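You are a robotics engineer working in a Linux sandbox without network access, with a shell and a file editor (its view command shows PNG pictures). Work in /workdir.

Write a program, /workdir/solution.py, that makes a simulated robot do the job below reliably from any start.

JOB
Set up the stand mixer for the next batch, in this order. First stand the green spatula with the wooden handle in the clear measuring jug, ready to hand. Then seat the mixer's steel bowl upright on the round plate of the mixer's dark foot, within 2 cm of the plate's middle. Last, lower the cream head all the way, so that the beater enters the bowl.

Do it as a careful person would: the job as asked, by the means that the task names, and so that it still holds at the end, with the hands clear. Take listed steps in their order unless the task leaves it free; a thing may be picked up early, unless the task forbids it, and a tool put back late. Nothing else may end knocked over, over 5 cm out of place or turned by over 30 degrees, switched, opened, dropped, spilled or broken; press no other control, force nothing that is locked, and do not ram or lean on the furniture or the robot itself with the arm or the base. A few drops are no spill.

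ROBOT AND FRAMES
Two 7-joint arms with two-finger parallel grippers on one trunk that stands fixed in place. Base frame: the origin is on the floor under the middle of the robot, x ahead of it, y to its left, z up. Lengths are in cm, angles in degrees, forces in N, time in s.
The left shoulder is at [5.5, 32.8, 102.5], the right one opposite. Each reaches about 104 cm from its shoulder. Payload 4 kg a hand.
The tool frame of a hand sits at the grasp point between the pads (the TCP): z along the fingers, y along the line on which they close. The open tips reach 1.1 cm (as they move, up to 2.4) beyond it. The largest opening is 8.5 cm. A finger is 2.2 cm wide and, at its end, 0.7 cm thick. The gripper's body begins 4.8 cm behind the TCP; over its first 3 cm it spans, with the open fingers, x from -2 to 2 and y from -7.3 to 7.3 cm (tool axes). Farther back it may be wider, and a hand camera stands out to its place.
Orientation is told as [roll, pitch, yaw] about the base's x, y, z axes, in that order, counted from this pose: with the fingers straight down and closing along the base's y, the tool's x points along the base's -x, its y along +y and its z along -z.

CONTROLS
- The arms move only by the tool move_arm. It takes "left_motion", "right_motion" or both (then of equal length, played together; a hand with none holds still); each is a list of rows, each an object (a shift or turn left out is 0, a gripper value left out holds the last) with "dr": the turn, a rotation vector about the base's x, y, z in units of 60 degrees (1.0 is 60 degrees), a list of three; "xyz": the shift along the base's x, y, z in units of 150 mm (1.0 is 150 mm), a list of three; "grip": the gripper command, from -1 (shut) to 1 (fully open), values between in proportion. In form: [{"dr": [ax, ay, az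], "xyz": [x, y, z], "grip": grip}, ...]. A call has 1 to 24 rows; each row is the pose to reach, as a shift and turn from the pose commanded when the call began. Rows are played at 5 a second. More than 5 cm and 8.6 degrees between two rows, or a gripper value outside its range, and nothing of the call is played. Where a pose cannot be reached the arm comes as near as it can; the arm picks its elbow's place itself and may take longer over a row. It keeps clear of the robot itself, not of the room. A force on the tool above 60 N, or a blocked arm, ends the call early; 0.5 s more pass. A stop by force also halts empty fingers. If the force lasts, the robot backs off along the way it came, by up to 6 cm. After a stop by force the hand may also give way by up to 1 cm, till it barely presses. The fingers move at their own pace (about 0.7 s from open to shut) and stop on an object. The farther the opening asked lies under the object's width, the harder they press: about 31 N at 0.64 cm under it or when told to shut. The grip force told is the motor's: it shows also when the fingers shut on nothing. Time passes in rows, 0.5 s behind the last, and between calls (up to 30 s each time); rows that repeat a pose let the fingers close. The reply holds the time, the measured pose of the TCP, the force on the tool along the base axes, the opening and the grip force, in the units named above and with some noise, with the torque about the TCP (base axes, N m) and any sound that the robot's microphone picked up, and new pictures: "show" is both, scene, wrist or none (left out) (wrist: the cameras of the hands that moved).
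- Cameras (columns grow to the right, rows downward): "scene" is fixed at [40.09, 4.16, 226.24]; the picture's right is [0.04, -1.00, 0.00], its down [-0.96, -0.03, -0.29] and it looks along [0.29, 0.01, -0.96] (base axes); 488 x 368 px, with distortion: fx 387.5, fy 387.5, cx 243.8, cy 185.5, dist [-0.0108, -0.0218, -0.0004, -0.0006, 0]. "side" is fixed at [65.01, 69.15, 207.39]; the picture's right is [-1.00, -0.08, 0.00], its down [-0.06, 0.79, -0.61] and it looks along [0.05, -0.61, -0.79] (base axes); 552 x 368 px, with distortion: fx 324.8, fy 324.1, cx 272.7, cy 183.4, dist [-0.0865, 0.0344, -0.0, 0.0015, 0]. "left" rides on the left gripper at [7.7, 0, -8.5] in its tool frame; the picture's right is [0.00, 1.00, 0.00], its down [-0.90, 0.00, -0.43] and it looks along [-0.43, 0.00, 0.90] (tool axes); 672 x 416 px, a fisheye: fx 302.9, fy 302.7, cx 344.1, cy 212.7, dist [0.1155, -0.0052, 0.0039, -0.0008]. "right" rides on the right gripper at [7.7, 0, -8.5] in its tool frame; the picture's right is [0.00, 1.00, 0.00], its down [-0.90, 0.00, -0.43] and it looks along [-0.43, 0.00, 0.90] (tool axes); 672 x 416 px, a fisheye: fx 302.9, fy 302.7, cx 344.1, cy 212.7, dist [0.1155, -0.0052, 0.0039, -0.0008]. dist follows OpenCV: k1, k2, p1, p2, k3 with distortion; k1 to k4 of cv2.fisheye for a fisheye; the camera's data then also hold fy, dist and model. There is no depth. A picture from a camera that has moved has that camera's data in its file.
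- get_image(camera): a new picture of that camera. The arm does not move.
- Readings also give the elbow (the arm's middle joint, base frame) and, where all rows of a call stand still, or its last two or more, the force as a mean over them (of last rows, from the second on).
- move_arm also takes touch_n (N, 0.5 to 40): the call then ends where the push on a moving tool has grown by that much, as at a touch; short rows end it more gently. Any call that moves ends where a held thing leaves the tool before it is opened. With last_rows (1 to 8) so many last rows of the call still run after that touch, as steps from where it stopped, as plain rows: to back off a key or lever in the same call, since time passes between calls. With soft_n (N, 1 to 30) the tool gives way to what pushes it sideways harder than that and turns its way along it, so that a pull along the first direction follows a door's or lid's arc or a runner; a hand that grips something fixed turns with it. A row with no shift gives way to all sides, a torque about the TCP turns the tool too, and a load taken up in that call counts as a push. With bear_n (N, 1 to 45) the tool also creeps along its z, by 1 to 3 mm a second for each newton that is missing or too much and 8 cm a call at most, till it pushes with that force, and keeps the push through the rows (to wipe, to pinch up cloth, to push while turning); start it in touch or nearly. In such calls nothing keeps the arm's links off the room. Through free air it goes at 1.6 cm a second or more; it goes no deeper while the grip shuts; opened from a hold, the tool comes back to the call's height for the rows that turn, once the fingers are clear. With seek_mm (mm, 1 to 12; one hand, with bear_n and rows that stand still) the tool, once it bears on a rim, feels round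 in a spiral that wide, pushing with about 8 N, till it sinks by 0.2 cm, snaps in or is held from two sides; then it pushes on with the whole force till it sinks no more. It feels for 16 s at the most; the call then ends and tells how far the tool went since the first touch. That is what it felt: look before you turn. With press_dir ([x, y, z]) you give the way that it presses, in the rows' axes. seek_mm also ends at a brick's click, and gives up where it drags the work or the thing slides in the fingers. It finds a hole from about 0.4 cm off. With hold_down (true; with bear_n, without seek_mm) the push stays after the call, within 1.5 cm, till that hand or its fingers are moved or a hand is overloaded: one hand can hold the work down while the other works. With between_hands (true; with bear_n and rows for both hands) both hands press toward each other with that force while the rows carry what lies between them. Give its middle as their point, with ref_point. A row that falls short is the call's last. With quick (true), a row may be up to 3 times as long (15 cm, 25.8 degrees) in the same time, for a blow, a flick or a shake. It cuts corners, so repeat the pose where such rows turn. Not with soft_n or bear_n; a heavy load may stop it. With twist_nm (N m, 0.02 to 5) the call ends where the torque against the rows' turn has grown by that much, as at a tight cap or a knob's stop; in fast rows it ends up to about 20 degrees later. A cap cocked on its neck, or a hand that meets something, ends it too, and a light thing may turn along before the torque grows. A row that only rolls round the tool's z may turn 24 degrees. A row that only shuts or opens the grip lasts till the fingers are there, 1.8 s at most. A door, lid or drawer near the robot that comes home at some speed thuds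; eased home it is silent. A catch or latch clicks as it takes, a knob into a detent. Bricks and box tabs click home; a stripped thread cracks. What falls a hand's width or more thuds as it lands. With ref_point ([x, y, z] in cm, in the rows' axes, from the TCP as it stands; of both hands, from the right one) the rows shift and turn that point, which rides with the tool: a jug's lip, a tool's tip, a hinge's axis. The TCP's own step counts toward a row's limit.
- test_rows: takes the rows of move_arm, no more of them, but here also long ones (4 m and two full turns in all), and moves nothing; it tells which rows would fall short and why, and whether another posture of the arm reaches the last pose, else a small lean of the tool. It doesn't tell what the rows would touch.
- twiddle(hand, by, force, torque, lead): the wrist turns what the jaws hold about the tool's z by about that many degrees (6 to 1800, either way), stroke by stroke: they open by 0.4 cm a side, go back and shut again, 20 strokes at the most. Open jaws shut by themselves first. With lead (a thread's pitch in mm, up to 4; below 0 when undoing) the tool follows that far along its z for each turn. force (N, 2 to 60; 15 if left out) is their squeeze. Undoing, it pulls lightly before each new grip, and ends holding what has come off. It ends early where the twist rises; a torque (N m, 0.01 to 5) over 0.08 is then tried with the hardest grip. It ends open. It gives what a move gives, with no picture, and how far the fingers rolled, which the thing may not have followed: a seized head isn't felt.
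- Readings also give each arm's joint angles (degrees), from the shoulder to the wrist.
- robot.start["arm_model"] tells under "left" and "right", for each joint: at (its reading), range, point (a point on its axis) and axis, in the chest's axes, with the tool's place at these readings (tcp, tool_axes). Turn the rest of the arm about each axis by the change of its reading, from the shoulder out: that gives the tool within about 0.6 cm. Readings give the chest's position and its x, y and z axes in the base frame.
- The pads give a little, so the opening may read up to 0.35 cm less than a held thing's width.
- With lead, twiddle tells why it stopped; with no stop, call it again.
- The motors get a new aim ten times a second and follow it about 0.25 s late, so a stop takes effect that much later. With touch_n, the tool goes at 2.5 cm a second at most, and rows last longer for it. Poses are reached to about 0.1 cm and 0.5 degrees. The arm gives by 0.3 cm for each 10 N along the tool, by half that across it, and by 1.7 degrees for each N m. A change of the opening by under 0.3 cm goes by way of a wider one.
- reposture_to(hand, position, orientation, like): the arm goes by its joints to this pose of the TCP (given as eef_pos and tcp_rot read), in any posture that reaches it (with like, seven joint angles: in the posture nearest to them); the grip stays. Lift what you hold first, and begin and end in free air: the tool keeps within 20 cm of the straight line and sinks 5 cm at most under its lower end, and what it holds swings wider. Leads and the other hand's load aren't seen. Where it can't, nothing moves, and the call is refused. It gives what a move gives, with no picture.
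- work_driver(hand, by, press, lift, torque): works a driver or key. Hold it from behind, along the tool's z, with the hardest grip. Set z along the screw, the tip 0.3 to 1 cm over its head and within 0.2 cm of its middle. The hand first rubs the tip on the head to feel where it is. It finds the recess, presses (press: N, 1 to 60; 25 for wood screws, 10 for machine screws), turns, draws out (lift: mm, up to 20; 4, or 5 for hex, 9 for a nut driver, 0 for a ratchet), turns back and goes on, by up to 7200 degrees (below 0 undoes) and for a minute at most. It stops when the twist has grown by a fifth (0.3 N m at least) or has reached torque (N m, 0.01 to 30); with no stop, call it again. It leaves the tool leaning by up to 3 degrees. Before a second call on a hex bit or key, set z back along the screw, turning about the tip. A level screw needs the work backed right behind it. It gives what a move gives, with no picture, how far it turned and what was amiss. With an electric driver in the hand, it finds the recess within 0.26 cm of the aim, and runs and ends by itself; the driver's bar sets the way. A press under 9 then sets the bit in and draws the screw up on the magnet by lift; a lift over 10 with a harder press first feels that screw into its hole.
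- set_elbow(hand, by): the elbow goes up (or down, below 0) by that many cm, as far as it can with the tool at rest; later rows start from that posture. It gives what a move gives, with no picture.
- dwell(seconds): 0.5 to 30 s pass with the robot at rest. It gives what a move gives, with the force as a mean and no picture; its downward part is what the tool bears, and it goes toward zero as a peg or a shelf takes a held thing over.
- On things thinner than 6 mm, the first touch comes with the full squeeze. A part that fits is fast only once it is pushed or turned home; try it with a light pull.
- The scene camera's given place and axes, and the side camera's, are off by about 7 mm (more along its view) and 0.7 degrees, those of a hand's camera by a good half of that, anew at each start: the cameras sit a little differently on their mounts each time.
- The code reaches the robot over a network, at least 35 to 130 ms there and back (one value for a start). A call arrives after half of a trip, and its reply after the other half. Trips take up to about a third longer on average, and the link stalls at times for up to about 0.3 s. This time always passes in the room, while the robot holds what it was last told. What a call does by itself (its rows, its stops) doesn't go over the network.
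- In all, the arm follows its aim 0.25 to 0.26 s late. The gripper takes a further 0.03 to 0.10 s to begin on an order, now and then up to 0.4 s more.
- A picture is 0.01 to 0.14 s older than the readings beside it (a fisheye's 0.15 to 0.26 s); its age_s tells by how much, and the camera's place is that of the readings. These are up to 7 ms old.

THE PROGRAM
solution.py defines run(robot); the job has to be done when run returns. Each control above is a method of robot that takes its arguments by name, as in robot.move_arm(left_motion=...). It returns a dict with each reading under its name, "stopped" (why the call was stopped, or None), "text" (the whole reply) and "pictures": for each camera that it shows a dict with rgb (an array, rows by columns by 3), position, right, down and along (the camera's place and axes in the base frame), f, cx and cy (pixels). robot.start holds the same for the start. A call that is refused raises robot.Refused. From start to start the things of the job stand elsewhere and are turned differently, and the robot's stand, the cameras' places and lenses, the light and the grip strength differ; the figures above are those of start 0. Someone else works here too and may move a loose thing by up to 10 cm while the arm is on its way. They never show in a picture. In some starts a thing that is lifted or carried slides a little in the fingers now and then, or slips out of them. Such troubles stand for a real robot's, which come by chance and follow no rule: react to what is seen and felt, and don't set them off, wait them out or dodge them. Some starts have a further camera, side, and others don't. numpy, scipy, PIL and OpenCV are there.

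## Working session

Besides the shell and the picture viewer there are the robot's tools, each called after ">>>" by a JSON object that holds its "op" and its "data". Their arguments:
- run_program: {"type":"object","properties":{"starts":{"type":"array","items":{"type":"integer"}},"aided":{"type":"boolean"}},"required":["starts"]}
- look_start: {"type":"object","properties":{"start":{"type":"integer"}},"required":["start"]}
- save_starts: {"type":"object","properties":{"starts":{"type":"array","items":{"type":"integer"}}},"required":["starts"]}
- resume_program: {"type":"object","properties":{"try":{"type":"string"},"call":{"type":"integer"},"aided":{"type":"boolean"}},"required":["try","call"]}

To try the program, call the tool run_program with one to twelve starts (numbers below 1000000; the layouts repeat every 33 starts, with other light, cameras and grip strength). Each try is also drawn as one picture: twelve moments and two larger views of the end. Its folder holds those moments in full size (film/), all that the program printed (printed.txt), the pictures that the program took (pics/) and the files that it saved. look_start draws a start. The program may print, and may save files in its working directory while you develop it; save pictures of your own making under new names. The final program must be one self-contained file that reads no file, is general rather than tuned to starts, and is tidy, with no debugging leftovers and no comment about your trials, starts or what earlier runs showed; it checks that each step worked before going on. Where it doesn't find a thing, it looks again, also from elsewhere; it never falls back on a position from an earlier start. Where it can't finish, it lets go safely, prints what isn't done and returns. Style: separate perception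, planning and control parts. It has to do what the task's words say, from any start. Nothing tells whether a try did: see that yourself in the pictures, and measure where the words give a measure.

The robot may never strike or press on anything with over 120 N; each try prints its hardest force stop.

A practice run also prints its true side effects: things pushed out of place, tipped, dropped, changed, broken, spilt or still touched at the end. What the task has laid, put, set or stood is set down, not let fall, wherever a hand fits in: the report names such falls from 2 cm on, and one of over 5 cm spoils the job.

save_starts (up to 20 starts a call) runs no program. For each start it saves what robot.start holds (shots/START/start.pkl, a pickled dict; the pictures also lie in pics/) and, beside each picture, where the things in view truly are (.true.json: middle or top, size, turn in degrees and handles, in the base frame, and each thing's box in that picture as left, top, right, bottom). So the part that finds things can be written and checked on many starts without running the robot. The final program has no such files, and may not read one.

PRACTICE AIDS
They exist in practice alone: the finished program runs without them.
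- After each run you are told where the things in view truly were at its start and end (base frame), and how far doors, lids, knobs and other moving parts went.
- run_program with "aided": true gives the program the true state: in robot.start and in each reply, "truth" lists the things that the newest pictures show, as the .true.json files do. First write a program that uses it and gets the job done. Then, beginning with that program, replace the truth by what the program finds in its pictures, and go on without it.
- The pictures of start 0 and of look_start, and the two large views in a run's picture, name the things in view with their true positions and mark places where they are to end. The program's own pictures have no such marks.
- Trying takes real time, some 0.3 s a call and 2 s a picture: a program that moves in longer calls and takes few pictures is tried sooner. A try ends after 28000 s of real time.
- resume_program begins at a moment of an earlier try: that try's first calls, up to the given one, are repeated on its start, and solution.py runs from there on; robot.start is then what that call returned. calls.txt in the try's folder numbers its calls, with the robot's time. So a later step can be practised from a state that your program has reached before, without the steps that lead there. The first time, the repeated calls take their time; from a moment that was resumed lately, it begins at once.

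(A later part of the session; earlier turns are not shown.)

```bash
cd /workdir; cat src/70_job.py
```

```text
# ======================================================================================
# The job
# ======================================================================================

WIDTHS = {"spatula": (0.9, 3.0), "bowl": (0.15, 2.4)}       # openings at which a hand holds the thing
SEAT_TOLERANCE = 1.7
HEAD_TOLERANCE = 1.5 * DEG
BOWL_STAGE = 9      # how far the bowl is carried between two looks
PATIENCE = 4
ATTEMPTS = 25


@dataclass
class Hold:
    """A thing in a hand."""
    hand: Hand
    name: str
    held: np.ndarray        # its pose in the tool frame
    gripped: np.ndarray     # the same when the fingers closed on it
    posture: np.ndarray     # the arm's posture then
    home: np.ndarray        # a pose in which it can be set down

    @property
    def pose(self):
        return self.hand.tool @ self.held

    @property
    def steep(self):
        return self.pose[2, 2] < np.cos(15 * DEG)

    @property
    def sunk(self):
        """How far it has slid down its own z axis in the fingers."""
        return inv(self.held)[2, 3] - inv(self.gripped)[2, 3]

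    @property
    def firm(self):
        least, most = WIDTHS[self.name]
        return least < self.hand.opening < most


class Worker:
    """Moving, looking and holding: what the steps of the job are made of."""

    def __init__(self, robot):
        self.rig, self.eyes = Rig(robot), Eyes()
        self.hold = None
        self.focus = self.eyes.focus(self.rig.first_views())
        self.parked = set()
        self.dead_ends = {name: [] for name in HANDS}
        self.poor_views = []
        self.jug_berth = JUG_HANDLE

    @property
    def scene(self):
        scene = replace(self.eyes.scene(), jug_berth=self.jug_berth)
        return replace(scene, **{self.hold.name: self.hold.pose}) if self.hold else scene

    # ---- getting about

    def planner(self, hand, reserved=None):
        """A planner for this hand; it keeps clear of what the other is to do by the `reserved` plan."""
        other = self.rig.other(hand)
        coming = [other.arm.balls(q, PINCH) + [0, 0, 0, 3] for q in reserved.postures[::4]] if reserved else []
        return Planner(hand.arm, hand.posture, self.scene, self.rig.shoulders, np.vstack([other.balls] + coming),
                       self.dead_ends[hand.name])

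    def travel(self, hand, posture):
        """Take the arm through free air to a posture; returns whether there was a way."""
        planner, hold = self.planner(hand), self.hold
        if hold and hold.hand is hand:
            space = planner.space(hand.opening, placed(hold.held, LOADS[hold.name]), **{hold.name: None})
            route = plan_route(space, hand.posture, posture, planner.landing_risk)
        else:
            route = plan_route(planner.space(hand.opening), hand.posture, posture)
        if route is None:
            self.dead_ends[hand.name].append(posture)
            return False
        self.parked.discard(hand.name)
        hand.travel(route)
        return True

    def go(self, hand, planning, reserved=None):
        """Take the hand to the first pose of the plan that `planning` makes with its planner."""
        for _ in range(3):
            plan = planning(self.planner(hand, reserved))
            if plan and self.travel(hand, plan.postures[0]):
                return
        raise Trouble(f"the {hand.name} arm can't get to where it is needed")

    def park(self, *hands):
        """Take the hands out of the way, to where their cameras see the workplace."""
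        for hand in hands:
            if hand.name not in self.parked:
                self.go(hand, lambda planner: planner.overview(self.focus))
                self.parked.add(hand.name)

    def best_hand(self, name, cost):
        """The hand for which `cost`, given its planner, is least."""
        costs = [cost(self.planner(hand)) for hand in self.rig.hands]
        if np.isinf(min(costs)):
            self.make_room()
            raise Trouble(f"neither hand can get at the {name}")
        return self.rig.hands[np.argmin(costs)]

    def make_room(self):
        """For want of any other way, the next try may go nearer to the jug."""
        self.jug_berth = max(self.jug_berth - 1.7, JUG_RADIUS + 1)

    def home_in(self, hand, planning, observe):
        """Look and correct the hand's pose above its work till nothing changes any more; returns the plan."""
        corrected = False
        for _ in range(8):
            observe()
            plan = planning(self.planner(hand), stay=True)
            if plan is None:
                self.go(hand, planning)
                corrected = False
                continue
            move, rotvec = difference(hand.tool, plan.poses["above"])
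            print("  home %.2f" % plan.cost, move, rotvec / DEG)
            hand.glide([plan.poses["above"]])
            if corrected and norm(move) < 0.6 and norm(rotvec) < 4 * DEG:
                return plan
            corrected = True
        raise Trouble("what is seen keeps changing")

    # ---- looking

    def look(self, *hands, fixed=False):
        if self.hold:
            self.eyes.put(self.hold.name, self.hold.pose)
        return self.rig.look(*hands, fixed=fixed)

    def track(self, name, views):
        if not self.eyes.track(name, views):
            raise Trouble(f"the {name} doesn't show where it is expected")

    def locate(self, *names):
        """Make sure where these things are, looking from more and more places if need be."""
        free = [hand for hand in self.rig.hands if not (self.hold and self.hold.hand is hand)]
        views = []
        for aside in (0, -35, 35):
            target = self.focus + heading(bearing(self.focus) + np.pi / 2) * aside
            for hand in free:
                if aside:
                    self.go(hand, lambda planner: planner.overview(target, -aside / 4))
                else:
                    self.park(hand)
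            views += self.look(*free, fixed=not aside)
            names = [name for name in names if not self.eyes.find(name, views)]
            if not names:
                return views
        raise Trouble(f"the {' and the '.join(names)} can't be found")

    def peer(self, hand, name, target, distance, elevation, reserved=None):
        """New views, with this hand's camera near the target and away from where it has seen poorly."""
        self.go(hand, lambda planner: planner.close_view(name, target, distance, elevation, self.poor_views), reserved)
        return self.look(*self.rig.hands, fixed=True)

    def nearer_hand(self, place):
        return min(self.rig.hands, key=lambda hand: apart(hand.arm.shoulder, place))

    # ---- holding

    @staticmethod
    def reach_around(hand, name, plan):
        if abs(plan.opening - hand.opening) > 0.4:
            hand.grip(plan.opening)
        touched = hand.feel([plan.poses["grasp"]], touch=4)
        if touched and norm(origin(hand.tool) - origin(plan.poses["grasp"])) > 0.6:
            hand.glide([plan.poses["above"]], touch=None)
            raise Trouble(f"the fingers met something on their way to the {name}")

    def pick_up(self, hand, name, planning):
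        self.park(self.rig.other(hand))
        hand.grip(PINCH)
        self.go(hand, planning)
        plan = self.home_in(hand, planning, lambda: self.track(name, self.look(hand)))
        place = origin(getattr(self.scene, name))
        self.reach_around(hand, name, plan)
        if not self.eyes.track(name, self.look(hand)) or apart(origin(getattr(self.scene, name)), place) > 1:
            hand.feel([plan.poses["above"]], touch=5)
            raise Trouble(f"the {name} is no longer where it was")
        hand.grip(0)
        home = getattr(self.scene, name)
        self.hold = Hold(hand, name, inv(hand.tool) @ home, inv(hand.tool) @ home, hand.posture, home)
        self.check_grip()
        hand.glide([shift(EZ * (2.5 if name == "bowl" else SPATULA_LIFT)) @ hand.tool], touch=20)

    def check_grip(self, views=None):
        """Make sure that the thing is still in the fingers and, given views, see how it lies there."""
        hold = self.hold
        if not hold.firm:
            raise Trouble(f"the {hold.name} isn't in the fingers")
        if views:
            pose = self.eyes.in_hand(hold.name, hold.pose, hold.hand.tool, views)
            if pose is None:
                if hold.name == "bowl":     # the worst is taken to be so
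                    hold.held = inv(hold.hand.tool) @ slipped(hold.pose, hold.hand.tool, -EZ * 3, -EX * HANGING / DEG)
                self.put_down(f"it doesn't show how the {hold.name} lies in the fingers")
            hold.held = inv(hold.hand.tool) @ pose

    def let_go(self, opening=PINCH, clear=None):
        hold, self.hold = self.hold, None
        self.eyes.put(hold.name, hold.pose)
        hold.hand.grip(opening)
        hold.hand.glide([shift(EZ * 2.5) @ hold.hand.tool @ shift(-EZ * 5) if clear is None else clear])

    def take_back(self):
        """Bring the held thing back over its home; returns the plan for setting it down, or None."""
        hold = self.hold
        rise = WORKTOP + 2 - underside(hold.pose, LOADS[hold.name])
        if rise > 1.5:
            hold.hand.feel([shift(EZ * rise) @ hold.hand.tool], touch=20)
        for _ in range(3):
            plan = (Planner.bowl_return if hold.name == "bowl" else Planner.spatula_return)(self.planner(hold.hand), hold)
            if plan is None or self.travel(hold.hand, plan.postures[0]):
                return plan
        return None

    def put_down(self, why):
        """Set the held thing down where it is safe, to be picked up anew."""
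        hold = self.hold
        if hold.name != "bowl" or hold.steep or off_centre(hold.pose, self.scene.mixer) > NEAR_PLATE:
            plan = self.take_back()
            if plan:
                hold.hand.feel(plan.stretch("over", "low"), touch=12)
                hold.held = hold.gripped if hold.name == "bowl" else hold.held
        drop = underside(hold.pose, LOADS[hold.name]) - WORKTOP + 3
        hold.hand.feel([shift(-EZ * drop) @ hold.hand.tool], touch=4)
        self.let_go()
        raise Trouble(why)

    def recover(self):
        """A hand that has lost its load, or missed it, opens and draws back."""
        if self.hold and not self.hold.firm:
            hand, pose = self.hold.hand, self.hold.pose
            self.eyes.put(self.hold.name, standing(*origin(pose)[:2], yaw_of(pose)))
            self.hold = None
            hand.grip(PINCH)
            hand.feel([shift(EZ * 2.5) @ hand.tool @ shift(-EZ * 5)], touch=5)


class Job(Worker):
    """The steps of the job. Each begins by looking, so it can be taken up again after any trouble."""

    def __init__(self, robot):
        super().__init__(robot)
        self.steps = {"find the things": self.survey,
                      "stand the spatula in the jug": self.stand_spatula,
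                      "seat the bowl on the plate": self.seat_bowl,
                      "lower the head": self.lower_head}
        self.done = set()

    def carry_on(self):
        self.recover()
        for step in self.steps.values():
            if step not in self.done:
                step()
                self.done.add(step)
                self.jug_berth = JUG_HANDLE

    def give_up(self):
        with suppress(Trouble):
            self.recover()
            if self.hold:
                self.put_down("")
        for hand in self.rig.hands:
            with suppress(Trouble):
                self.park(hand)
        print("Not done:", "; ".join(task for task, step in self.steps.items() if step not in self.done))

    def survey(self):
        views = self.locate("mixer", "bowl")
        self.focus = origin(self.scene.mixer) + EZ * 10
        self.eyes.map_room(views)
        self.find_jug(views)

    def find_jug(self, far_views):
        """The clear jug shows well only from near and above, so each likely place gets a close look."""
        for place in self.eyes.jug_places(far_views):
            hand = self.rig.other(self.hold.hand) if self.hold else self.nearer_hand(place)
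            if not self.hold:
                self.park(self.rig.other(hand))
            if self.eyes.spot_jug(self.peer(hand, "jug", place + EZ * 4, 34, 65 * DEG), place):
                return
        raise Trouble("the jug can't be found")

    # ---- spatula

    def spatula_stands(self):
        self.eyes.track("jug", self.locate("spatula"))
        return stands_in(self.scene.spatula, self.scene.jug)

    def stand_spatula(self):
        if not self.hold:
            if self.spatula_stands():
                return
            self.take_spatula()
        self.lower_spatula(self.hold.hand, self.rig.other(self.hold.hand))
        if not self.spatula_stands():
            raise Trouble("the spatula doesn't stand in the jug")

    def take_spatula(self):
        def cost(planner):
            pick = planner.spatula_pick()
            stand = pick and planner.spatula_stand(inv(pick.poses["grasp"]) @ planner.scene.spatula)
            return cost_of(pick) + (0 if stand else 10)
        hand = self.best_hand("spatula", cost)
        self.pick_up(hand, "spatula", Planner.spatula_pick)
        self.check_grip(self.look(hand))

    def lay_spatula_aside(self, hand):
        plan = self.planner(hand).spatula_draw_in(self.hold.held)
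        if plan:
            hand.glide([plan.poses["aside"]])
            self.hold = replace(self.hold, gripped=self.hold.held, home=plan.poses["down"] @ self.hold.held)
        self.put_down("the spatula can't be stood in the jug with this grip")

    def watch_jug(self, watcher, reserved):
        for _ in range(3):
            target = origin(self.scene.jug) + EZ * 7
            if self.eyes.track("jug", self.peer(watcher, "jug", target, 42, 65 * DEG, reserved)):
                return
            self.poor_views.append(carry(watcher.tool, LENS))
        self.find_jug(self.locate())
        raise Trouble("the jug had to be found anew")

    def jug_stays(self, watcher, views):
        """Whether the jug is still in its place. When view after view is too poor, touch has to tell."""
        if len(self.poor_views) >= PATIENCE or self.eyes.stays("jug", views):
            return True
        self.poor_views.append(carry(watcher.tool, LENS))
        return False

    def lower_spatula(self, hand, watcher):
        """The holding hand can't see the jug under it, so the other one watches."""
        def planning(planner, stay=False):
            return planner.spatula_stand(self.hold.held, stay)

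        def observe():
            views = self.look(watcher, hand, fixed=True)
            self.check_grip(views)
            if not self.jug_stays(watcher, views):
                self.take_back()
                raise Trouble("the jug doesn't show under the spatula")
        plan = self.planner(hand).spatula_carry(self.hold.held) or planning(self.planner(hand))
        if plan is None:
            self.lay_spatula_aside(hand)
        self.watch_jug(watcher, plan)
        plan = self.planner(hand).spatula_carry(self.hold.held)
        if plan:
            hand.glide(plan.stretch("way 0", "above"), touch=None)
        else:
            self.go(hand, planning)
        plan = self.home_in(hand, planning, observe)
        hand.feel([shift(-EZ * 1.5) @ plan.poses["down"]], touch=3)
        short = origin(hand.tool) - origin(plan.poses["down"])
        print("  tip", short)
        if short[2] > 1.2 or not self.jug_stays(watcher, self.look(watcher, fixed=True)):
            hand.glide([plan.poses["above"]], touch=None)
            self.take_back()
            raise Trouble("the blade isn't seen and felt to be on the jug's floor")
        offset = shift(short + EZ * 0.15)
        hand.feel([offset @ plan.poses["leant"]], touch=3)
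        self.let_go(PINCH + 1.5, offset @ plan.poses["clear"])

    # ---- bowl

    def bowl_is_seated(self):
        self.locate("mixer", "bowl")
        return is_seated(self.scene.bowl, self.scene.mixer, SEAT_TOLERANCE)

    def take_bowl(self):
        bowl = self.scene.bowl
        if off_centre(bowl, self.scene.mixer) > NEAR_PLATE:
            views = self.peer(self.nearer_hand(origin(bowl)), "bowl", carry(bowl, EZ * BOWL_HEIGHT), 28, 85 * DEG)
            self.track("bowl", views)
            self.eyes.see_bowl_handle(views)
        hand = self.best_hand("bowl", lambda planner: cost_of(planner.bowl_pick()))
        self.pick_up(hand, "bowl", Planner.bowl_pick)

    def seat_bowl(self):
        if not self.hold:
            if self.bowl_is_seated():
                return
            self.take_bowl()
        hand = self.hold.hand
        plan = self.bring_bowl(hand)
        touched = hand.feel([shift(-EZ * 1.5) @ plan.poses["seated"]], touch=4)
        short = origin(hand.tool) - origin(plan.poses["seated"])
        print("  seat", touched, short)
        if not touched or short[2] > 1.2:
            hand.glide([plan.poses["over"]], touch=None)
            raise Trouble("the bowl didn't come to rest on the plate")
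        self.let_go()
        self.eyes.track("bowl", self.look(hand))
        if not self.bowl_is_seated():
            raise Trouble("the bowl isn't in the plate's middle")

    def bring_bowl(self, hand):
        """Carry the bowl, stage by stage, to just over the plate's middle; returns the plan for setting it down."""
        righted = False
        for _ in range(14):
            views = self.look(*self.rig.hands, fixed=True)
            self.check_grip(views)
            self.track("mixer", views)
            hold = self.hold
            if hold.steep or (hold.sunk > 1.5 and off_centre(hold.pose, self.scene.mixer) > 2 * NEAR_PLATE):
                self.put_down("the bowl has slid in the fingers")
            plan = self.planner(hand).bowl_seat(hold.held, righting=0 if righted else 1)
            if plan is None:
                self.make_room()
                self.dead_ends[hand.name].append(hold.posture)
                self.put_down("the bowl can't be brought to the plate with this grip")
            if "way 0" in plan.poses:
                way = plan.stretch("way 0", "way 12")
                near = apart(origin(np.array(way) @ hold.held), origin(hold.pose)) < BOWL_STAGE
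                hand.glide(way[:near.cumprod().sum() + 1], touch=None, pace=0.5)
                continue
            correction = norm(origin(plan.poses["over"]) - origin(hand.tool))
            hand.glide([plan.poses["over"]])
            if righted and correction < 0.5:
                return plan
            righted = True
        raise Trouble("the bowl keeps sliding in the fingers")

    # ---- head

    def lower_head(self):
        self.eyes.see_head(self.locate("mixer"))
        if self.scene.head_angle > HEAD_TOLERANCE:
            self.pull_head(self.best_hand("head", lambda planner: cost_of(planner.head_pull())))
        self.park(*self.rig.hands)
        self.eyes.see_head(self.look(*self.rig.hands, fixed=True))
        if self.scene.head_angle > HEAD_TOLERANCE:
            raise Trouble("the head isn't all the way down")

    def pull_head(self, hand):
        def observe():
            views = self.look(*self.rig.hands, fixed=True)
            self.track("mixer", views)
            if self.eyes.track("bowl", views) and not is_seated(self.scene.bowl, self.scene.mixer, 2.0):
                self.done.discard(self.seat_bowl)
                raise Trouble("the bowl has left the plate's middle")
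        self.park(self.rig.other(hand))
        hand.grip(NARROW)
        self.go(hand, Planner.head_pull)
        plan = self.home_in(hand, Planner.head_pull, observe)
        self.reach_around(hand, "head's bar", plan)
        try:
            hand.grip(0)
            if not 0.6 < hand.opening < 1.8:
                raise Trouble("the head's bar isn't in the fingers")
            stopped = hand.feel(plan.stretch("arc 0", "beyond"), touch=15)
            print("  head", stopped, origin(hand.tool) - origin(plan.poses["arc 9"]))
        finally:
            hand.grip(NARROW)
            hand.feel([hand.tool @ shift(-EZ * 8)], touch=10)
            self.eyes.see_head(self.look(*self.rig.hands, fixed=True))


def run(robot):
    job = Job(robot)
    for _ in range(ATTEMPTS):
        try:
            job.carry_on()
        except Trouble as trouble:
            print(f"Trouble: {trouble}.")
        else:
            print("Done: the spatula stands in the jug, the bowl is on the plate and the head is down.")
            return
    job.give_up()
```

```bash
cd /workdir; cat src/10_geometry.py src/20_shapes.py src/30_models.py
```

```text
"""Set up the stand mixer: spatula into the jug, bowl onto the plate, head down.

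The file has five parts: geometry, the shapes of the things, perception, planning and control;
the job at the end ties them together. Lengths are in cm and angles in radians. A pose is a
4 x 4 matrix in the base frame, and most helpers also take stacks of poses.
"""
import itertools
import warnings
from contextlib import suppress
from dataclasses import dataclass, replace
from functools import cache, cached_property

import cv2
import numpy as np
from scipy import ndimage
from scipy.sparse import coo_matrix
from scipy.sparse.csgraph import dijkstra
from scipy.spatial import ConvexHull, cKDTree
from scipy.spatial.transform import Rotation

# ======================================================================================
# Geometry
# ======================================================================================

DEG = np.pi / 180
EX, EY, EZ = np.eye(3)
HANDS = ("left", "right")
inv = np.linalg.inv


def norm(v):
    return np.linalg.norm(v, axis=-1)


def unit(v):
    return v / (norm(v)[..., None] + 1e-12)


def vec(x, y, z):
    return np.stack(np.broadcast_arrays(x, y, z), -1).astype(float)


def heading(angle):
    return vec(np.cos(angle), np.sin(angle), 0)


def bearing(v):
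    return np.arctan2(v[..., 1], v[..., 0])


def wrapped(angle):
    return (angle + np.pi) % (2 * np.pi) - np.pi


def shift(v):
    v = np.asarray(v, float)
    pose = np.tile(np.eye(4), v.shape[:-1] + (1, 1))
    pose[..., :3, 3] = v
    return pose


def spin(rotvec):
    rotvec = np.asarray(rotvec, float)
    pose = shift(np.zeros_like(rotvec))
    pose[..., :3, :3] = Rotation.from_rotvec(rotvec.reshape(-1, 3)).as_matrix().reshape(
        rotvec.shape[:-1] + (3, 3))
    return pose


def about(axis, angle):
    return spin(np.multiply.outer(angle, axis))


def frame(place, z, x):
    """The pose at `place` whose z axis is `z` and whose x axis leans toward `x`."""
    place, z, x = np.broadcast_arrays(place, unit(z), x)
    y = unit(np.cross(z, x))
    pose = shift(place)
    pose[..., :3, :3] = np.stack([np.cross(y, z), y, z], -1)
    return pose


def origin(pose):
    return pose[..., :3, 3]


def yaw_of(pose):
    return bearing(pose[..., :3, 0])


def carry(pose, points):
    """Points of a pose's own frame, in the outer frame."""
    points = np.asarray(points, float)
    if points.ndim == 1:
        return pose[..., :3, :3] @ points + origin(pose)
    return points @ np.swapaxes(pose[..., :3, :3], -1, -2) + origin(pose)[..., None, :]


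def difference(start, goal):
    """The shift and the rotation vector that take one pose to another, in the outer axes."""
    turn = goal[..., :3, :3] @ np.swapaxes(start[..., :3, :3], -1, -2)
    rotvec = Rotation.from_matrix(turn.reshape(-1, 3, 3)).as_rotvec()
    return origin(goal) - origin(start), rotvec.reshape(turn.shape[:-1])


def nudged(pose, move, rotvec):
    """The pose shifted, and turned about its own origin, in the outer axes."""
    return shift(origin(pose) + move) @ spin(rotvec) @ shift(-origin(pose)) @ pose


def between(start, goal, part):
    move, rotvec = difference(start, goal)
    return nudged(start, move * part, rotvec * part)


def apart(a, b):
    """The distance between two places, seen from above."""
    return norm((a - b)[..., :2])


def grid(*axes):
    """Every combination of the given values, as one flat array for each axis."""
    return [a.ravel() for a in np.meshgrid(*axes, indexing="ij")]


def circle(radius, height, count=48):
    return heading(np.linspace(0, 2 * np.pi, count + 1)) * radius + EZ * height


# ======================================================================================
# Shapes of the things
# ======================================================================================

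WORKTOP = 90.0

# Mixer: the origin is on the worktop under the plate's middle, x points to the column.
PLATE_RADIUS, PLATE_TOP = 5.5, 4.05
HINGE = vec(20.5, 0, 23.2)
HEAD_RAISED = 50 * DEG
# Head: the origin is on the hinge, with the mixer's axes when it is down.
BAR = vec(-30.2, 0, 5.7)
BAR_HALF = 3.2

# Bowl and jug: the origin is under the middle, x points to the handle.
BOWL_RADIUS, BOWL_HEIGHT = 9.9, 15.1
BOWL_MIDDLE = EX * 0.9      # halfway from its axis to the middle of its outline with the handle
JUG_RADIUS, JUG_HEIGHT, JUG_FLOOR = 5.9, 14.6, 0.45
JUG_HANDLE = 10.4           # how far from its axis the handle reaches

# Spatula: the origin is in its middle, x points to the blade's tip, z out of its flat side.
SPATULA_HALF, SPATULA_MID = 13.3, 0.65
SPATULA_TIP = EX * SPATULA_HALF


def standing(x, y, yaw=0.0, height=0.0):
    """The pose of a thing that stands level on, or `height` over, the worktop."""
    return shift(vec(x, y, WORKTOP + height)) @ about(EZ, yaw)


def head_pose(mixer, angle):
    return mixer @ shift(HINGE) @ about(EY, angle)


def off_centre(bowl, mixer):
    return apart(carry(bowl, BOWL_MIDDLE), origin(mixer))


def is_seated(bowl, mixer, tolerance):
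    """Whether the bowl is upright on the plate, with its axis and its outline's middle within the tolerance."""
    middles = carry(bowl, np.outer([0, 2], BOWL_MIDDLE))
    return apart(middles, origin(mixer)).max() < tolerance and bowl[2, 2] > np.cos(6 * DEG)


def stands_in(spatula, jug):
    """Whether the spatula stands with its blade down in the jug."""
    tip = carry(spatula, SPATULA_TIP)
    return apart(tip, origin(jug)) < JUG_RADIUS and tip[2] < WORKTOP + 4 and spatula[2, 0] < -0.7


@dataclass
class Scene:
    """What is known of the workplace. None stands for a thing that hasn't been found."""
    mixer: np.ndarray = None
    head_angle: float = HEAD_RAISED
    bowl: np.ndarray = None
    jug: np.ndarray = None
    jug_berth: float = JUG_HANDLE   # the clear handle hardly shows, so the arms keep this far off all round
    spatula: np.ndarray = None
    bag: np.ndarray = None
    edge: np.ndarray = None         # on the worktop's front edge, x pointing across the worktop


# ======================================================================================
# Perception: how the things look
# ======================================================================================

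AROUND = unit(np.array([side for side in itertools.product((-1, 0, 1), repeat=3) if any(side)]))


class Body:
    """A convex piece of a thing, whose silhouette shows as an edge of the given look."""

    def __init__(self, points, look, clear=False, pose=np.eye(4)):
        self.look, self.clear, self.window = look, clear, None
        self.points = carry(pose, points[ConvexHull(points).vertices])
        sides = AROUND @ pose[:3, :3].T
        self.planes = np.c_[sides, -(self.points @ sides.T).max(0)]

    def curve(self, eye):
        """The silhouette seen from `eye`, counterclockwise."""
        towards = unit(self.points - eye)
        ahead = towards.mean(0)
        seen = towards @ frame(eye, ahead, np.roll(ahead, 1) * [1, -1, 1] + 0.01)[:3, :3]
        if seen[:, 2].min() < 0.05:
            return self.points[:0]
        order = ConvexHull(seen[:, :2] / seen[:, 2:]).vertices[::-1]
        return self.points[np.r_[order, order[0]]]

    def blocks(self, eye, points):
        """Whether the piece stands between the eye and each of the points."""
        at_eye = self.planes[:, :3] @ eye + self.planes[:, 3] + 0.45
        at_point = points @ self.planes[:, :3].T + self.planes[:, 3] + 0.45
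        crossing = at_eye / (at_eye - at_point + 1e-9)
        enters = np.where(at_eye > 0, np.where(at_point < 0, crossing, 2), 0).max(1)
        leaves = np.where((at_eye <= 0) & (at_point > 0), crossing, 1).min(1)
        return enters < leaves


@dataclass
class Ring:
    """A level circle on a thing; with `window`, it shows only through that other ring."""
    radius: float
    height: float
    look: str
    window: object = None
    clear = True

    def curve(self, eye):
        return circle(self.radius, self.height)

    def lets_see(self, eye, points):
        part = (self.height - points[:, 2:]) / (eye[2] - points[:, 2:])
        return (eye[2] > self.height) & (norm((points + (eye - points) * part)[:, :2]) < self.radius - 0.3)


def rounded(corners, radius):
    """Points on a solid that is grown by `radius` from the given corners."""
    return (np.array(corners, float)[:, None] + radius * AROUND).reshape(-1, 3)


def prism(profile, half_width):
    """The corners of a solid with this (x, z) profile."""
    return [(x, y, z) for x, z in profile for y in (-half_width, half_width)]


def slab(outline, half_thickness):
    """The corners of a flat piece with this (x, half width) outline."""
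    return np.array([(x, side * y, z) for x, y in outline for side in (-1, 1)
                     for z in (-half_thickness, half_thickness)])


def revolved(profile, count=32):
    return np.vstack([circle(radius, height, count) for radius, height in profile])


@cache
def mixer_model(head_angle):
    corners = [(x, y, 0) for x in (-7.05, 20.8) for y in (-9.1, 9.1)]
    foot = np.vstack([revolved([(2.6, 0.2), (3.2, 1.0), (3.2, 2.4), (2.8, 3.3), (1.8, 3.7)], 16) + corner
                      for corner in corners])
    column = rounded(prism([(13.75, 2), (21.2, 2), (21.2, 21.9), (13.75, 21.9)], 4.4), 1.0)
    housing = rounded(prism([(1.4, 1), (-26.6, 1), (-26.6, 6.3), (-21.2, 10.85), (1.4, 10.85)], 5.2), 1.0)
    hub = revolved([(4.25, -2.3), (4.25, -0.1)], 24) - EX * 20.65
    bar = rounded([BAR - EY * BAR_HALF, BAR + EY * BAR_HALF], 0.5)
    head = head_pose(np.eye(4), head_angle)
    return [Body(foot, "dark"), Body(column, "dark"), Ring(PLATE_RADIUS, PLATE_TOP, "bright"),
            Body(housing, "cream", pose=head), Body(hub, "dark", pose=head), Body(bar, "dark", pose=head)]


FIRST_HEAD_PIECE = 3
RIM = Ring(BOWL_RADIUS, BOWL_HEIGHT, "line")
MODELS = {
    "mixer": mixer_model(HEAD_RAISED),
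    "bowl": [RIM, Ring(4.4, 1.1, "line", RIM),
             Body(revolved([(4.5, 0.1), (6.8, 2.3), (8.35, 4.3), (9.3, 7.0), (9.8, 10), (BOWL_RADIUS, BOWL_HEIGHT)]),
                  "step")],
    "jug": [Ring(4.05, 0.15, "thread"), Ring(JUG_RADIUS, JUG_HEIGHT, "faint"),
            Body(revolved([(5.05, 0.1), (JUG_RADIUS, JUG_HEIGHT)]), "faint", clear=True)],
    "spatula": [Body(slab([(3.0, 1.1), (4.4, 2.0), (6.4, 2.6), (12.5, 2.7), (13.3, 1.6)], 0.2), "green", True),
                Body(slab([(-13.4, 0.3), (-13.0, 0.7), (-12, 0.9), (2.9, 0.7)], 0.35), "brown", True)],
    "bag": [Body(np.array(prism([(-6.8, 0), (6.8, 0), (6.8, 29.6), (-6.8, 29.6)], 12.8)), "brown")],
}


def finger_pieces(opening):
    """Convex pieces, in the tool frame, that cover the fingers as the hand's camera sees them."""
    half, tip = opening / 2, finger_reach(opening)
    pad = [(half, tip), (half + 0.8, tip), (half + 1.5, tip - 3), (half, tip - 4.5)]
    links = [(half + 0.2, tip - 4.6), (half + 2.6, tip - 4.9), (half / 2 + 4, -7), (half / 2 + 4, -9.5), (0.6, -9.5)]
    pieces = [np.array([(x * depth, side * y, z) for y, z in outline for x in (-1, 1)])
              for outline, depth in ((pad, 1.1), (links, 1.6)) for side in (-1, 1)]
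    return pieces + [np.array([(x, y, z) for x in (-2, 2) for y in (-4, 4) for z in (-6.4, -9)])]
```

```bash
cd /workdir; cat src/50_motion.py src/55_plans.py
```

```text
# ======================================================================================
# Planning: postures and routes
# ======================================================================================

@dataclass
class Leg:
    """A straight move of the tool, with one goal for each candidate."""
    name: str
    goal: np.ndarray
    space: Space
    steps: int = 1


@dataclass
class Plan:
    """The chosen candidate: its tool poses by name, and the postures that the arm passes."""
    cost: float
    poses: dict
    postures: np.ndarray
    opening: float

    def stretch(self, first, last):
        names = list(self.poses)
        return [self.poses[name] for name in names[names.index(first):names.index(last) + 1]]


def cost_of(plan):
    return plan.cost if plan else np.inf


def shortfall(value, wanted):
    return np.maximum(1 - value / wanted, 0) ** 2


def stations(legs, pick):
    """The tool poses along the legs for some of the candidates, each with its space."""
    for before, leg in zip(legs[:1] + legs, legs):
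        for step in range(1, leg.steps + 1):
            yield between(before.goal[pick], leg.goal[pick], step / leg.steps), leg.space


def crowding(legs, pick, begun):
    """The cost of the hand's nearness to things along the legs; infinite where it would touch.

    A move that is begun may use up part of its margins, so that a small correction doesn't undo it."""
    least, free = np.full((len(pick), 3), 50.0), np.ones(len(pick), bool)
    for tool, space in stations(legs, pick):
        if free.any():
            least[free] = np.minimum(least[free], space.hand_gaps(tool[free], pick[free]))
            free = (least > np.array([0, -0.4, -0.4]) * begun).all(1)
    return np.where(free, shortfall(least, np.array([1.0, 1.5, 3.0])) @ [3, 3, 4], np.inf)


def rehearse(q, legs, pick):
    """Follow the legs from the given postures as the arm would: the costs, and the postures passed."""
    arm = legs[0].space.arm
    strain, passed = np.zeros(len(q)), [q]
    for tool, space in stations(legs, pick):
        q, arrived = arm.solve(q, tool, 3)
        points, jerk = arm.forward(q)[1], np.abs(q - passed[-1]).max(1)
        gap = space.link_gap(points)
        here = (4 * shortfall(arm.slack(q), 25 * DEG) + 3 * shortfall(np.abs(q[:, 5]), 25 * DEG)
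                + 4 * shortfall(gap, 5) + 3 * shortfall(points[:, 3, 2] - arm.shoulder[2], 25)
                + 2 * shortfall(norm(points[:, 3, :2]), 24) + (jerk / (20 * DEG)) ** 2)
        strain = np.maximum(strain, np.where(arrived & (gap > 0) & (jerk < 35 * DEG), here, np.inf))
        passed.append(q)
    return strain, np.stack(passed[1:], 1)


def best_plan(posture, legs, dislike, stay, dead_ends):
    """The best candidate and a posture to begin it in (with `stay`, the present one), or None."""
    arm, best = legs[0].space.arm, None
    if stay:
        here = np.repeat(arm.forward(posture[None])[0], len(dislike), 0)
        dislike = dislike + 5 * norm(difference(here, legs[0].goal)[1])
        legs = [Leg("here", here, Space(arm, [])), replace(legs[0], steps=4)] + legs[1:]
    usable = np.logical_and.reduce([arm.reaches(leg.goal) for leg in legs] + [np.isfinite(dislike)])
    order = np.flatnonzero(usable)
    order = order[np.argsort(dislike[order], kind="stable")]
    for first in range(0, len(order), 150):
        pick = order[first:first + 150]
        if best and (dislike[pick[0]] + 0.5 + first / 600 > best.cost):
            break
        cost = dislike[pick] + crowding(legs, pick, stay)
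        good = np.argsort(cost)[:60]
        good = good[cost[good] < (best.cost if best else np.inf)]
        if not len(good):
            continue
        q = np.tile(posture, (len(good), 1, 1))
        if not stay:
            q = np.concatenate([q, arm.seeds(legs[0].goal[pick[good]], max(9, 200 // len(good)))], 1)
        good = np.repeat(good, q.shape[1])
        q, arrived = arm.solve(q.reshape(-1, 7), legs[0].goal[pick[good]], 14)
        if not arrived.any():
            continue
        q, pick, cost = q[arrived], pick[good[arrived]], cost[good[arrived]]
        strain, passed = rehearse(q, legs, pick)
        cost = cost + strain + 0.25 * norm(q - posture)
        for dead_end in () if stay else dead_ends:
            cost += 8 * shortfall(norm(q - dead_end), 1.5)
        top = cost.argmin()
        if cost[top] < (best.cost if best else np.inf):
            poses = {leg.name: leg.goal[pick[top]] for leg in legs[stay:]}
            best = Plan(cost[top], poses, passed[top], legs[int(stay)].space.opening)
    return best


def traced(before, last):
    """The nodes on the way from node 0 to the last one, given each node's predecessor."""
    route = [last]
    while route[0]:
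        route.insert(0, before[route[0]])
    return route


def plan_route(space, start, goal, risk=None):
    """Postures that lead through free air from start to goal, or None.

    With `risk`, a function of the load's place, routes along which that is low are preferred."""
    arm, rng = space.arm, np.random.default_rng(0)
    ends = np.array([start, goal])
    end_gaps, end_tools = space.gap(ends), arm.forward(ends)[0]
    drawn = np.array([carry(end_tools, -EZ * 12), origin(end_tools) + EZ * 12]).reshape(-1, 3)
    escapes = np.tile(end_tools, (2, 1, 1))
    escapes[:, :3, 3] = drawn
    spread = rng.uniform(0.1, 0.9, (700, 1)) * rng.normal(size=(700, 7))
    nodes = np.vstack([arm.solve(np.tile(ends, (2, 1)), escapes, 8)[0],
                       start + (goal - start) * rng.uniform(-0.3, 1.3, (700, 1)).clip(0, 1) + spread])
    nodes = nodes[arm.slack(nodes) > 3 * DEG]
    nodes = np.vstack([ends, nodes[space.gap(nodes) > 3][:260]])

    def toll(a, b):
        """The cost of going straight from one posture to another; infinite where it isn't free."""
        q = np.linspace(a, b, int(np.abs(b - a).max() / (2.5 * DEG)) + 2)
        tool = arm.forward(q)[0]
        travel = norm(origin(tool)[:, None] - origin(end_tools)) + 10 * norm(q[:, None] - ends)
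        wanted, gap = (end_gaps - 0.4 + 0.15 * travel).min(1), space.gap(q)
        if (gap < np.minimum(wanted, 1.5)).any():
            return np.inf
        danger = risk(carry(tool, space.load[:, :3].mean(0))).mean() if risk else 0
        return norm(b - a) * (1 + danger) + np.maximum(np.minimum(wanted, 4) - gap, 0).max() + 0.2

    # Stretches are checked only when the cheapest route takes them; unchecked ones grow dearer with time.
    tolls, known = norm(nodes[:, None] - nodes) + 0.2, np.zeros((len(nodes), len(nodes)), bool)
    for attempt in range(800):
        lengths, before = dijkstra(np.where(known, tolls, tolls * (1 + attempt / 80)), indices=0,
                                   return_predecessors=True)
        if np.isinf(lengths[1]):
            break
        route = traced(before, 1)
        fresh = [pair for pair in zip(route, route[1:]) if not known[pair]]
        if not fresh:
            return nodes[route]
        for a, b in fresh:
            tolls[a, b] = tolls[b, a] = toll(nodes[a], nodes[b])
            known[a, b] = known[b, a] = True
    return None


# ======================================================================================
# Planning: the moves of the job
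# ======================================================================================

PINCH = 4.4         # the opening with which the fingers go over the handle or the rim
NARROW = 2.8        # the same in a tight spot, and for the bar on the head
SPATULA_LIFT = 5.5
NEAR_PLATE = 5.5
HANGING = 50 * DEG  # the tilt of a bowl that hangs freely by its lip
BOWL_LIFT = 7.5     # clears the mixer's foot and small clutter, yet passes under the raised beater


@dataclass
class Planner:
    """Plans for one arm from its present posture, amid the scene and the other arm."""
    arm: Arm
    posture: np.ndarray
    scene: Scene
    shoulders: np.ndarray
    other: np.ndarray       # balls that cover the other arm
    dead_ends: list         # postures that have led nowhere

    def space(self, opening=OPEN, load=None, touching=(), **changes):
        solids = obstacles(replace(self.scene, **changes), self.shoulders)
        return Space(self.arm, solids + [("arm", cluster(self.other + [0, 0, 0, 2]))], opening, load, touching)

    def choose(self, legs, dislike, stay=False):
        return best_plan(self.posture, legs, dislike, stay, self.dead_ends)

    # ---- looking

    def view(self, target, eyes, dislike):
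        """Put the hand's camera at one of the places `eyes`, with the target over the fingers."""
        index, aim, roll = grid(np.arange(len(eyes)), np.array([-4, 6, 16]) * DEG,
                                np.array([0, -35, 35]) * DEG)
        up = EZ + 0.3 * heading(bearing(target - self.arm.shoulder))
        camera = frame(eyes[index], target - eyes[index], up) @ about(EZ, roll)
        tool = camera @ about(EY, LENS_TILT - aim) @ shift(-LENS)
        return self.choose([Leg("view", tool, self.space())],
                           dislike[index] + 3 * np.abs(aim - 10 * DEG) + np.abs(roll))

    def overview(self, target, leftward=0):
        """Look at the target from over the own shoulder, out of the other arm's way."""
        ahead, aside, height = grid([18, 25, 32], [0, 6, 12], [32, 38, 44])
        eyes = (self.arm.shoulder + np.outer(ahead, heading(bearing(target - self.arm.shoulder)))
                + vec(0, aside * np.sign(self.arm.shoulder[1]) + leftward, height))
        return self.view(target, eyes, (np.abs(ahead - 32) + np.abs(aside - 6) + np.abs(height - 38)) / 10)

    def close_view(self, name, target, distance, elevation, shun=()):
        """Look at a thing from about that distance and elevation, but not from shunned places."""
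        side = bearing(self.arm.shoulder - target)
        far, high, turn = grid(distance * np.array([0.85, 1, 1.2, 1.45, 1.8]),
                               np.minimum(elevation + np.arange(-30, 21, 10) * DEG, 85 * DEG),
                               np.arange(-180, 180, 20) * DEG)
        rays = far[:, None] * (heading(side + turn) * np.cos(high)[:, None] + np.outer(np.sin(high), EZ))
        line = target + rays[:, None] * np.linspace(0.15, 1, 18)[:, None]
        sight = np.minimum.reduce([room(line) for solid, room in self.space().solids
                                   if solid not in ("worktop", "unseen", "beyond", name, name + " handle")])
        dislike = (4 * np.abs(np.log(far / distance)) + 3 * np.abs(high - elevation) + np.abs(turn) * np.cos(high)
                   + 6 * shortfall(sight.min(1), 6) + 15 * shortfall(sight, 12).mean(1))
        for place in shun:
            dislike += 6 * shortfall(norm(target + rays - place), 25)
        return self.view(target, target + rays, dislike)

    # ---- spatula

    def landing_risk(self, points):
        """For places over the worktop: how badly a thing that slips there would land."""
        ground = points * [1, 1, 0] + EZ * (WORKTOP + 2)
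        room = np.minimum.reduce([distance(ground) for name, distance in self.space(spatula=None).solids
                                  if name not in ("worktop", "arm")])
        return (shortfall(room, 10) + 3 * shortfall(carry(inv(self.scene.edge), ground)[..., 0], 16)
                + shortfall(80 - apart(points, self.arm.shoulder), 20) + (points[..., 2] - WORKTOP) / 30)

    def spatula_pinch(self, opening, tilt, roll, back, flip):
        """The legs that bring the fingers around the handle, `back` cm behind the middle, and their dislike."""
        lying = frame(origin(self.scene.spatula), self.scene.spatula[:3, 0], -EZ)
        corner = 1.1 * np.abs(np.sin(tilt)) + np.maximum(2.1 * np.abs(np.sin(roll)) - 0.2, 0)
        tips = shift(vec(SPATULA_MID - 0.15 - corner, 0, -back))
        square = frame(np.zeros(3), vec(np.cos(tilt), 0, np.sin(tilt)), -np.outer(flip, EZ))
        grasp = lying @ about(EZ, roll) @ tips @ square @ shift(-EZ * finger_reach(1.8))
        legs = [Leg("above", shift(EZ * 8) @ grasp, self.space(opening)),
                Leg("grasp", grasp, self.space(opening, touching=("worktop", "spatula")), 3)]
        return legs, 3 * np.abs(tilt - 10 * DEG) + np.abs(back - 7) / 3 + 40 * roll ** 2 + 2 * (PINCH - opening)

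    def spatula_legs(self, held, facing, lean, start=None, via=None):
        """The legs that stand the held spatula in the jug, and their dislike.

        From `start` it is turned upright on its way to `via`. Its blade is lowered to the jug's floor,
        its handle is leant against the rim, and the hand draws back."""
        toward = heading(facing) * np.sign(lean)[:, None]
        tip = origin(self.scene.jug) + EZ * JUG_FLOOR - toward * 0.8
        upright = frame(tip, heading(facing) * held[:, 2:3, 2], -EZ) @ shift(-SPATULA_TIP)
        over, down = shift(EZ * (JUG_HEIGHT + 3.5)) @ upright, upright @ inv(held)
        leant = shift(tip) @ spin(np.cross(EZ, heading(facing)) * lean[:, None]) @ shift(-tip) @ down
        load = placed(held, SPATULA_BALLS)
        free, inside = (self.space(1.8, load, touching, spatula=None) for touching in ((), ("worktop", "jug")))
        in_the_way = shortfall(apart(tip + toward * 10, carry(self.scene.mixer, -EX * 18)), 25)
        legs, dislike = [], 0.3 * (lean < 0) + 2 * (np.abs(lean) < 15 * DEG) + 6 * in_the_way
        if start is not None:
            turned = shift((via - origin(over)) * [1, 1, 0]) @ over
            way = [between(start, turned, part) for part in np.arange(1, 9) / 8]
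            way += [between(turned, over, part) for part in np.arange(1, 4) / 4]
            legs = [Leg(f"way {step}", pose @ inv(held), free) for step, pose in enumerate(way)]
            dislike = (dislike + 4 * self.landing_risk(origin(np.array(way))).mean(0)
                       + (apart(origin(start), via) + apart(via, tip)) / 25)
        return legs + [Leg("above", over @ inv(held), free), Leg("down", down, inside, 5), Leg("leant", leant, inside, 3),
                       Leg("clear", shift(EZ * 2) @ leant @ shift(-EZ * 9), self.space(PINCH + 1.5, spatula=None), 3)
                       ], dislike

    def spatula_vias(self):
        start, jug = origin(self.scene.spatula), origin(self.scene.jug)
        part, x, y = grid([0.1, 0.55], [-8, 0, 8], [-8, 0, 8])
        return start + np.outer(part, jug - start) + vec(x, y, 0)

    def spatula_pick(self, stay=False):
        """Pinch the handle from above, best so that the arm can go straight on to the jug.

        In a tight or far spot any grip will do, to lay the spatula somewhere better."""
        vias = self.spatula_vias()
        tilt, back, facing, via = grid(np.array([10, 0, 20]) * DEG, [7, 8.5], np.arange(0, 360, 20) * DEG,
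                                       np.arange(0, len(vias), 2))
        legs, dislike = self.spatula_pinch(PINCH, tilt, 0 * tilt, back, np.ones(len(tilt)))
        onward, toil = self.spatula_legs(inv(legs[1].goal) @ self.scene.spatula, facing, np.full(len(tilt), 20 * DEG),
                                         shift(EZ * SPATULA_LIFT) @ self.scene.spatula, vias[via])
        lift = Leg("lift", shift(EZ * SPATULA_LIFT) @ legs[1].goal, legs[0].space)
        plans = [self.choose(legs + [lift] + [replace(leg, name="then " + leg.name) for leg in onward], dislike + toil, stay)]
        for opening, rolls in ((PINCH, [0]), (NARROW, [0, -8, 8, -16, 16, -24, 24])):
            if min(map(cost_of, plans)) > 16:
                tilt, roll, back, flip = grid(np.radians([10, 0, 20, 35, -15, -30, -45]), np.radians(rolls),
                                              [7, 8.5, 5.5, 10.5, 3, 0.5, -2], [1, -1])
                legs, dislike = self.spatula_pinch(opening, tilt, roll, back, flip)
                stands = (back + 12 * tilt > 8.4) & (tilt >= 0) & (flip > 0)
                plans.append(self.choose(legs, dislike + np.where(stands, 13, 23), stay))
        return min(plans, key=cost_of)

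    def spatula_carry(self, held):
        """Go straight on from the present posture to the jug, over places where a slip would do least harm."""
        vias = self.spatula_vias()
        facing, lean, via = grid(np.arange(0, 360, 10) * DEG, np.radians([20, -20]), np.arange(len(vias)))
        return self.choose(*self.spatula_legs(np.tile(held, (len(via), 1, 1)), facing, lean, self.scene.spatula,
                                              vias[via]), stay=True)

    def spatula_stand(self, held, stay=False):
        facing, lean = grid(np.arange(0, 360, 10) * DEG, np.radians([20, -20, 10, -10]))
        return self.choose(*self.spatula_legs(np.tile(held, (len(lean), 1, 1)), facing, lean), stay)

    def spatula_draw_in(self, held):
        """Carry the spatula low to a roomy spot, where it can be laid down."""
        x, y, turn = grid(np.arange(-18, 19, 3), np.arange(-18, 19, 3), np.arange(-60, 61, 20) * DEG)
        spatula = self.scene.spatula
        lying = frame(vec(spatula[0, 3] + x, spatula[1, 3] + y, WORKTOP + SPATULA_MID), EZ * spatula[2, 2],
                      heading(yaw_of(spatula) + turn))
        down, load = lying @ inv(held), placed(held, SPATULA_BALLS)
        legs = [Leg("aside", shift(EZ * SPATULA_LIFT) @ down, self.space(1.8, load, spatula=None)),
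                Leg("down", down, self.space(1.8, load, ("worktop",), spatula=None))]
        risk = self.landing_risk(carry(lying, np.outer([-11, -5, 0, 5, 11], EX))).mean(1)
        usual_grasp = self.spatula_pinch(PINCH, *np.array([[10 * DEG], [0], [7], [1]]))[0][1].goal
        room = self.space(PINCH, spatula=None).hand_gaps(lying @ inv(spatula) @ usual_grasp)[:, 2]
        return self.choose(legs, 10 * risk + 8 * shortfall(room, 2.5) + np.hypot(x, y) / 10 - 4 * np.abs(turn), stay=True)

    def spatula_return(self, hold):
        """Lay the spatula at its home, righted as far as the arm can if it has swung in the fingers."""
        share, load = np.linspace(1, 0, 6), placed(hold.held, SPATULA_BALLS)
        tool = between(hold.home @ inv(hold.gripped), hold.home @ inv(hold.held), share[:, None])
        down = shift(np.outer(underside(hold.home, SPATULA_BALLS) - underside(tool, load) + 1, EZ)) @ tool
        space = self.space(1.8, load, ("worktop", "foot"), spatula=None)
        return self.choose([Leg("over", shift(EZ * 2) @ down, space), Leg("low", down, space)], 10 * (1 - share))

    # ---- bowl

    def bowl_way(self, start):
        """Evenly spaced places through which the bowl goes up to the plate, clear of things and of the edge."""
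        plate = origin(self.scene.mixer)
        places = np.vstack([start, plate + vec(*grid(*[np.arange(-70, 71, 2)] * 2), 0)])
        places[:, 2] = WORKTOP + BOWL_LIFT + BOWL_HEIGHT - 4
        room = np.minimum.reduce([distance(places) - BOWL_RADIUS for name, distance in self.space(bowl=None).solids
                                  if name not in ("worktop", "foot", "beater", "arm")])
        inland = carry(inv(self.scene.edge), places)[:, 0]
        toll = 1 + 5 * shortfall(room, 8) + 10 * shortfall(room, 3) + 4 * shortfall(inland, 10)
        a, b = cKDTree(places).query_pairs(5, output_type="ndarray").T
        graph = coo_matrix(((toll[a] + toll[b]) * apart(places[a], places[b]), (a, b)), (len(places), len(places)))
        lengths, before = dijkstra(graph, directed=False, indices=0, return_predecessors=True)
        route = places[traced(before, np.where(apart(places, plate) < NEAR_PLATE - 1, lengths, np.inf).argmin())]
        run = np.r_[0, np.cumsum(apart(route[1:], route[:-1]))]
        return vec(*(np.interp(np.linspace(0, run[-1], 13), run, axis) for axis in route.T))

    def bowl_legs(self, held, turn, righting=1.0, haste=1.5):
        """The legs that take the held bowl onto the plate, and the hand away.

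        The bowl travels as it hangs, which the grip bears best, and is righted just over the plate.
        With more `haste`, it is done with its turn earlier on the way."""
        bowl, plate = self.scene.bowl, origin(self.scene.mixer)
        start = carry(bowl, BOWL_MIDDLE)
        sag = difference(np.eye(4), about(EZ, -yaw_of(bowl)) @ bowl)[1]
        carrying = self.space(0.6, placed(held, BOWL_BALLS), ("worktop", "foot"), bowl=None)

        def tool(place, part, height, hanging=1.0):
            return (standing(*place[:2], yaw_of(bowl) + turn * part, height) @ about(sag, hanging)
                    @ shift(-BOWL_MIDDLE) @ inv(held))
        legs = []
        if apart(start, plate) > NEAR_PLATE:
            legs = [Leg(f"way {step}", tool(place, np.minimum(haste * step / 12, 1), BOWL_LIFT), carrying)
                    for step, place in enumerate(self.bowl_way(start))]
        seated = tool(plate, 1, PLATE_TOP, 1 - righting)
        return legs + [Leg("over", shift(EZ * 1.5) @ seated, carrying, 2), Leg("seated", seated, carrying),
                       Leg("clear", shift(EZ * 2.5) @ seated @ shift(-EZ * 5), self.space(PINCH, bowl=None), 3)]

    def bowl_pick(self, stay=False):
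        """Pinch the rim where the same grip can also set the bowl down under the raised head.

        The steeper the fingers stand, the better they bear the bowl, but the nearer they come to the beater."""
        bowl = self.scene.bowl
        spot, tilt, flip, turn = grid(np.arange(45, 316, 15) * DEG, np.radians([-30, 30, -37, 37, -45, 45]),
                                      [-1, 1], np.arange(-160, 161, 20) * DEG)
        tangent = heading(spot + np.pi / 2) * flip[:, None]
        along = tangent * np.sin(tilt)[:, None] - np.outer(np.cos(tilt), EZ)
        depth = 5.3 * np.cos(tilt) - 2 * np.abs(np.sin(tilt)) - 0.25     # the palm stays just off the rim
        pads = heading(spot) * (BOWL_RADIUS - 0.1) + np.outer(BOWL_HEIGHT - depth, EZ)
        held = inv(frame(pads - 0.5 * along, along, tangent))
        grasp = bowl @ inv(held)
        legs = [Leg("above", shift(EZ * 3) @ grasp @ shift(-EZ * 5), self.space(PINCH)),
                Leg("grasp", grasp, self.space(PINCH, touching=("bowl",)), 3)] + self.bowl_legs(held, turn)
        return self.choose(legs, 0.8 * np.abs(turn) + 1.6 * (3.9 - depth) ** 2, stay)

    def bowl_seat(self, held, righting):
        """Go on from the present posture with the bowl as it lies in the hand."""
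        turn, share, haste = grid(np.arange(-170, 171, 10) * DEG, [1, 0.5, 0], [1.5, 1, 3])
        legs = self.bowl_legs(np.tile(held, (len(turn), 1, 1)), turn, share * righting, haste)
        return self.choose(legs, 0.8 * np.abs(turn) + 2 * (1 - share) + 0.1 * np.abs(haste - 1.5), stay=True)

    def bowl_return(self, hold):
        """Set the bowl down at its home. One that hangs by its lip is drawn upright over the worktop as it lands."""
        tips = carry(inv(hold.gripped), EZ * finger_reach(0))
        outward, (_, _, middle, radius) = heading(bearing(tips)), BOWL_BALLS[0]
        share, turn = grid([1, 0.7, 0.4, 0], np.radians([0, -20, 20, -40, 40]))
        legs = []
        for name, part, height in [("over", 1, 3)] + [(f"roll {i}", 1 - i / 4, 0.8) for i in range(4)] + [("low", 0, 0.8)]:
            sag = HANGING * hold.steep * share * part
            bowl = (shift(EZ * (middle + height) - np.outer(radius * sag, outward)) @ about(np.cross(outward, EZ), sag)
                    @ shift(-EZ * middle))
            tool = shift(carry(bowl, outward * BOWL_RADIUS + EZ * BOWL_HEIGHT) - tips) @ inv(hold.gripped)
            space = self.space(0.6, placed(inv(tool) @ bowl, BOWL_BALLS), ("worktop", "foot"), bowl=None)
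            legs.append(Leg(name, hold.home @ about(EZ, turn) @ tool, space))
        return self.choose(legs, 12 * (1 - share) + 2 * np.abs(turn))

    # ---- head

    def head_pull(self, stay=False):
        """Grip the bar on the head's nose and follow its arc to the stop."""
        mixer, raised = self.scene.mixer, self.scene.head_angle
        first, last, skew, flip = grid(np.radians([10, 18, 25, 33, 40, 55, 70]), np.radians([0, 12, 25, 40, 55]),
                                       np.arange(-60, 61, 10) * DEG, [-1, 1])

        def tool(angle, back=1.0):
            pitch = last + (first - last) * angle / HEAD_RAISED
            square = frame(np.zeros(3), vec(np.cos(pitch), 0, -np.sin(pitch)), np.outer(flip, EY))
            bar = carry(head_pose(np.eye(4), angle), BAR)
            return mixer @ shift(bar) @ square @ about(EY, skew) @ shift(-EZ * back)
        around = ("bar",)
        arc = {f"arc {step}": angle for step, angle in enumerate(np.linspace(raised, 0, 11)[1:])} | {"beyond": -4 * DEG}
        legs = [Leg("above", tool(raised, 9), self.space(NARROW)),
                Leg("grasp", tool(raised), self.space(NARROW, touching=around), 3),
                *(Leg(name, tool(angle), self.space(1.1, touching=around, head_angle=angle)) for name, angle in arc.items()),
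                Leg("clear", tool(0, 9), self.space(NARROW, touching=around, head_angle=0), 3)]
        dislike = 1.5 * (np.abs(first - 40 * DEG) + np.abs(last - 12 * DEG)) + 2 * skew ** 2
        return self.choose(legs, dislike, stay)
```

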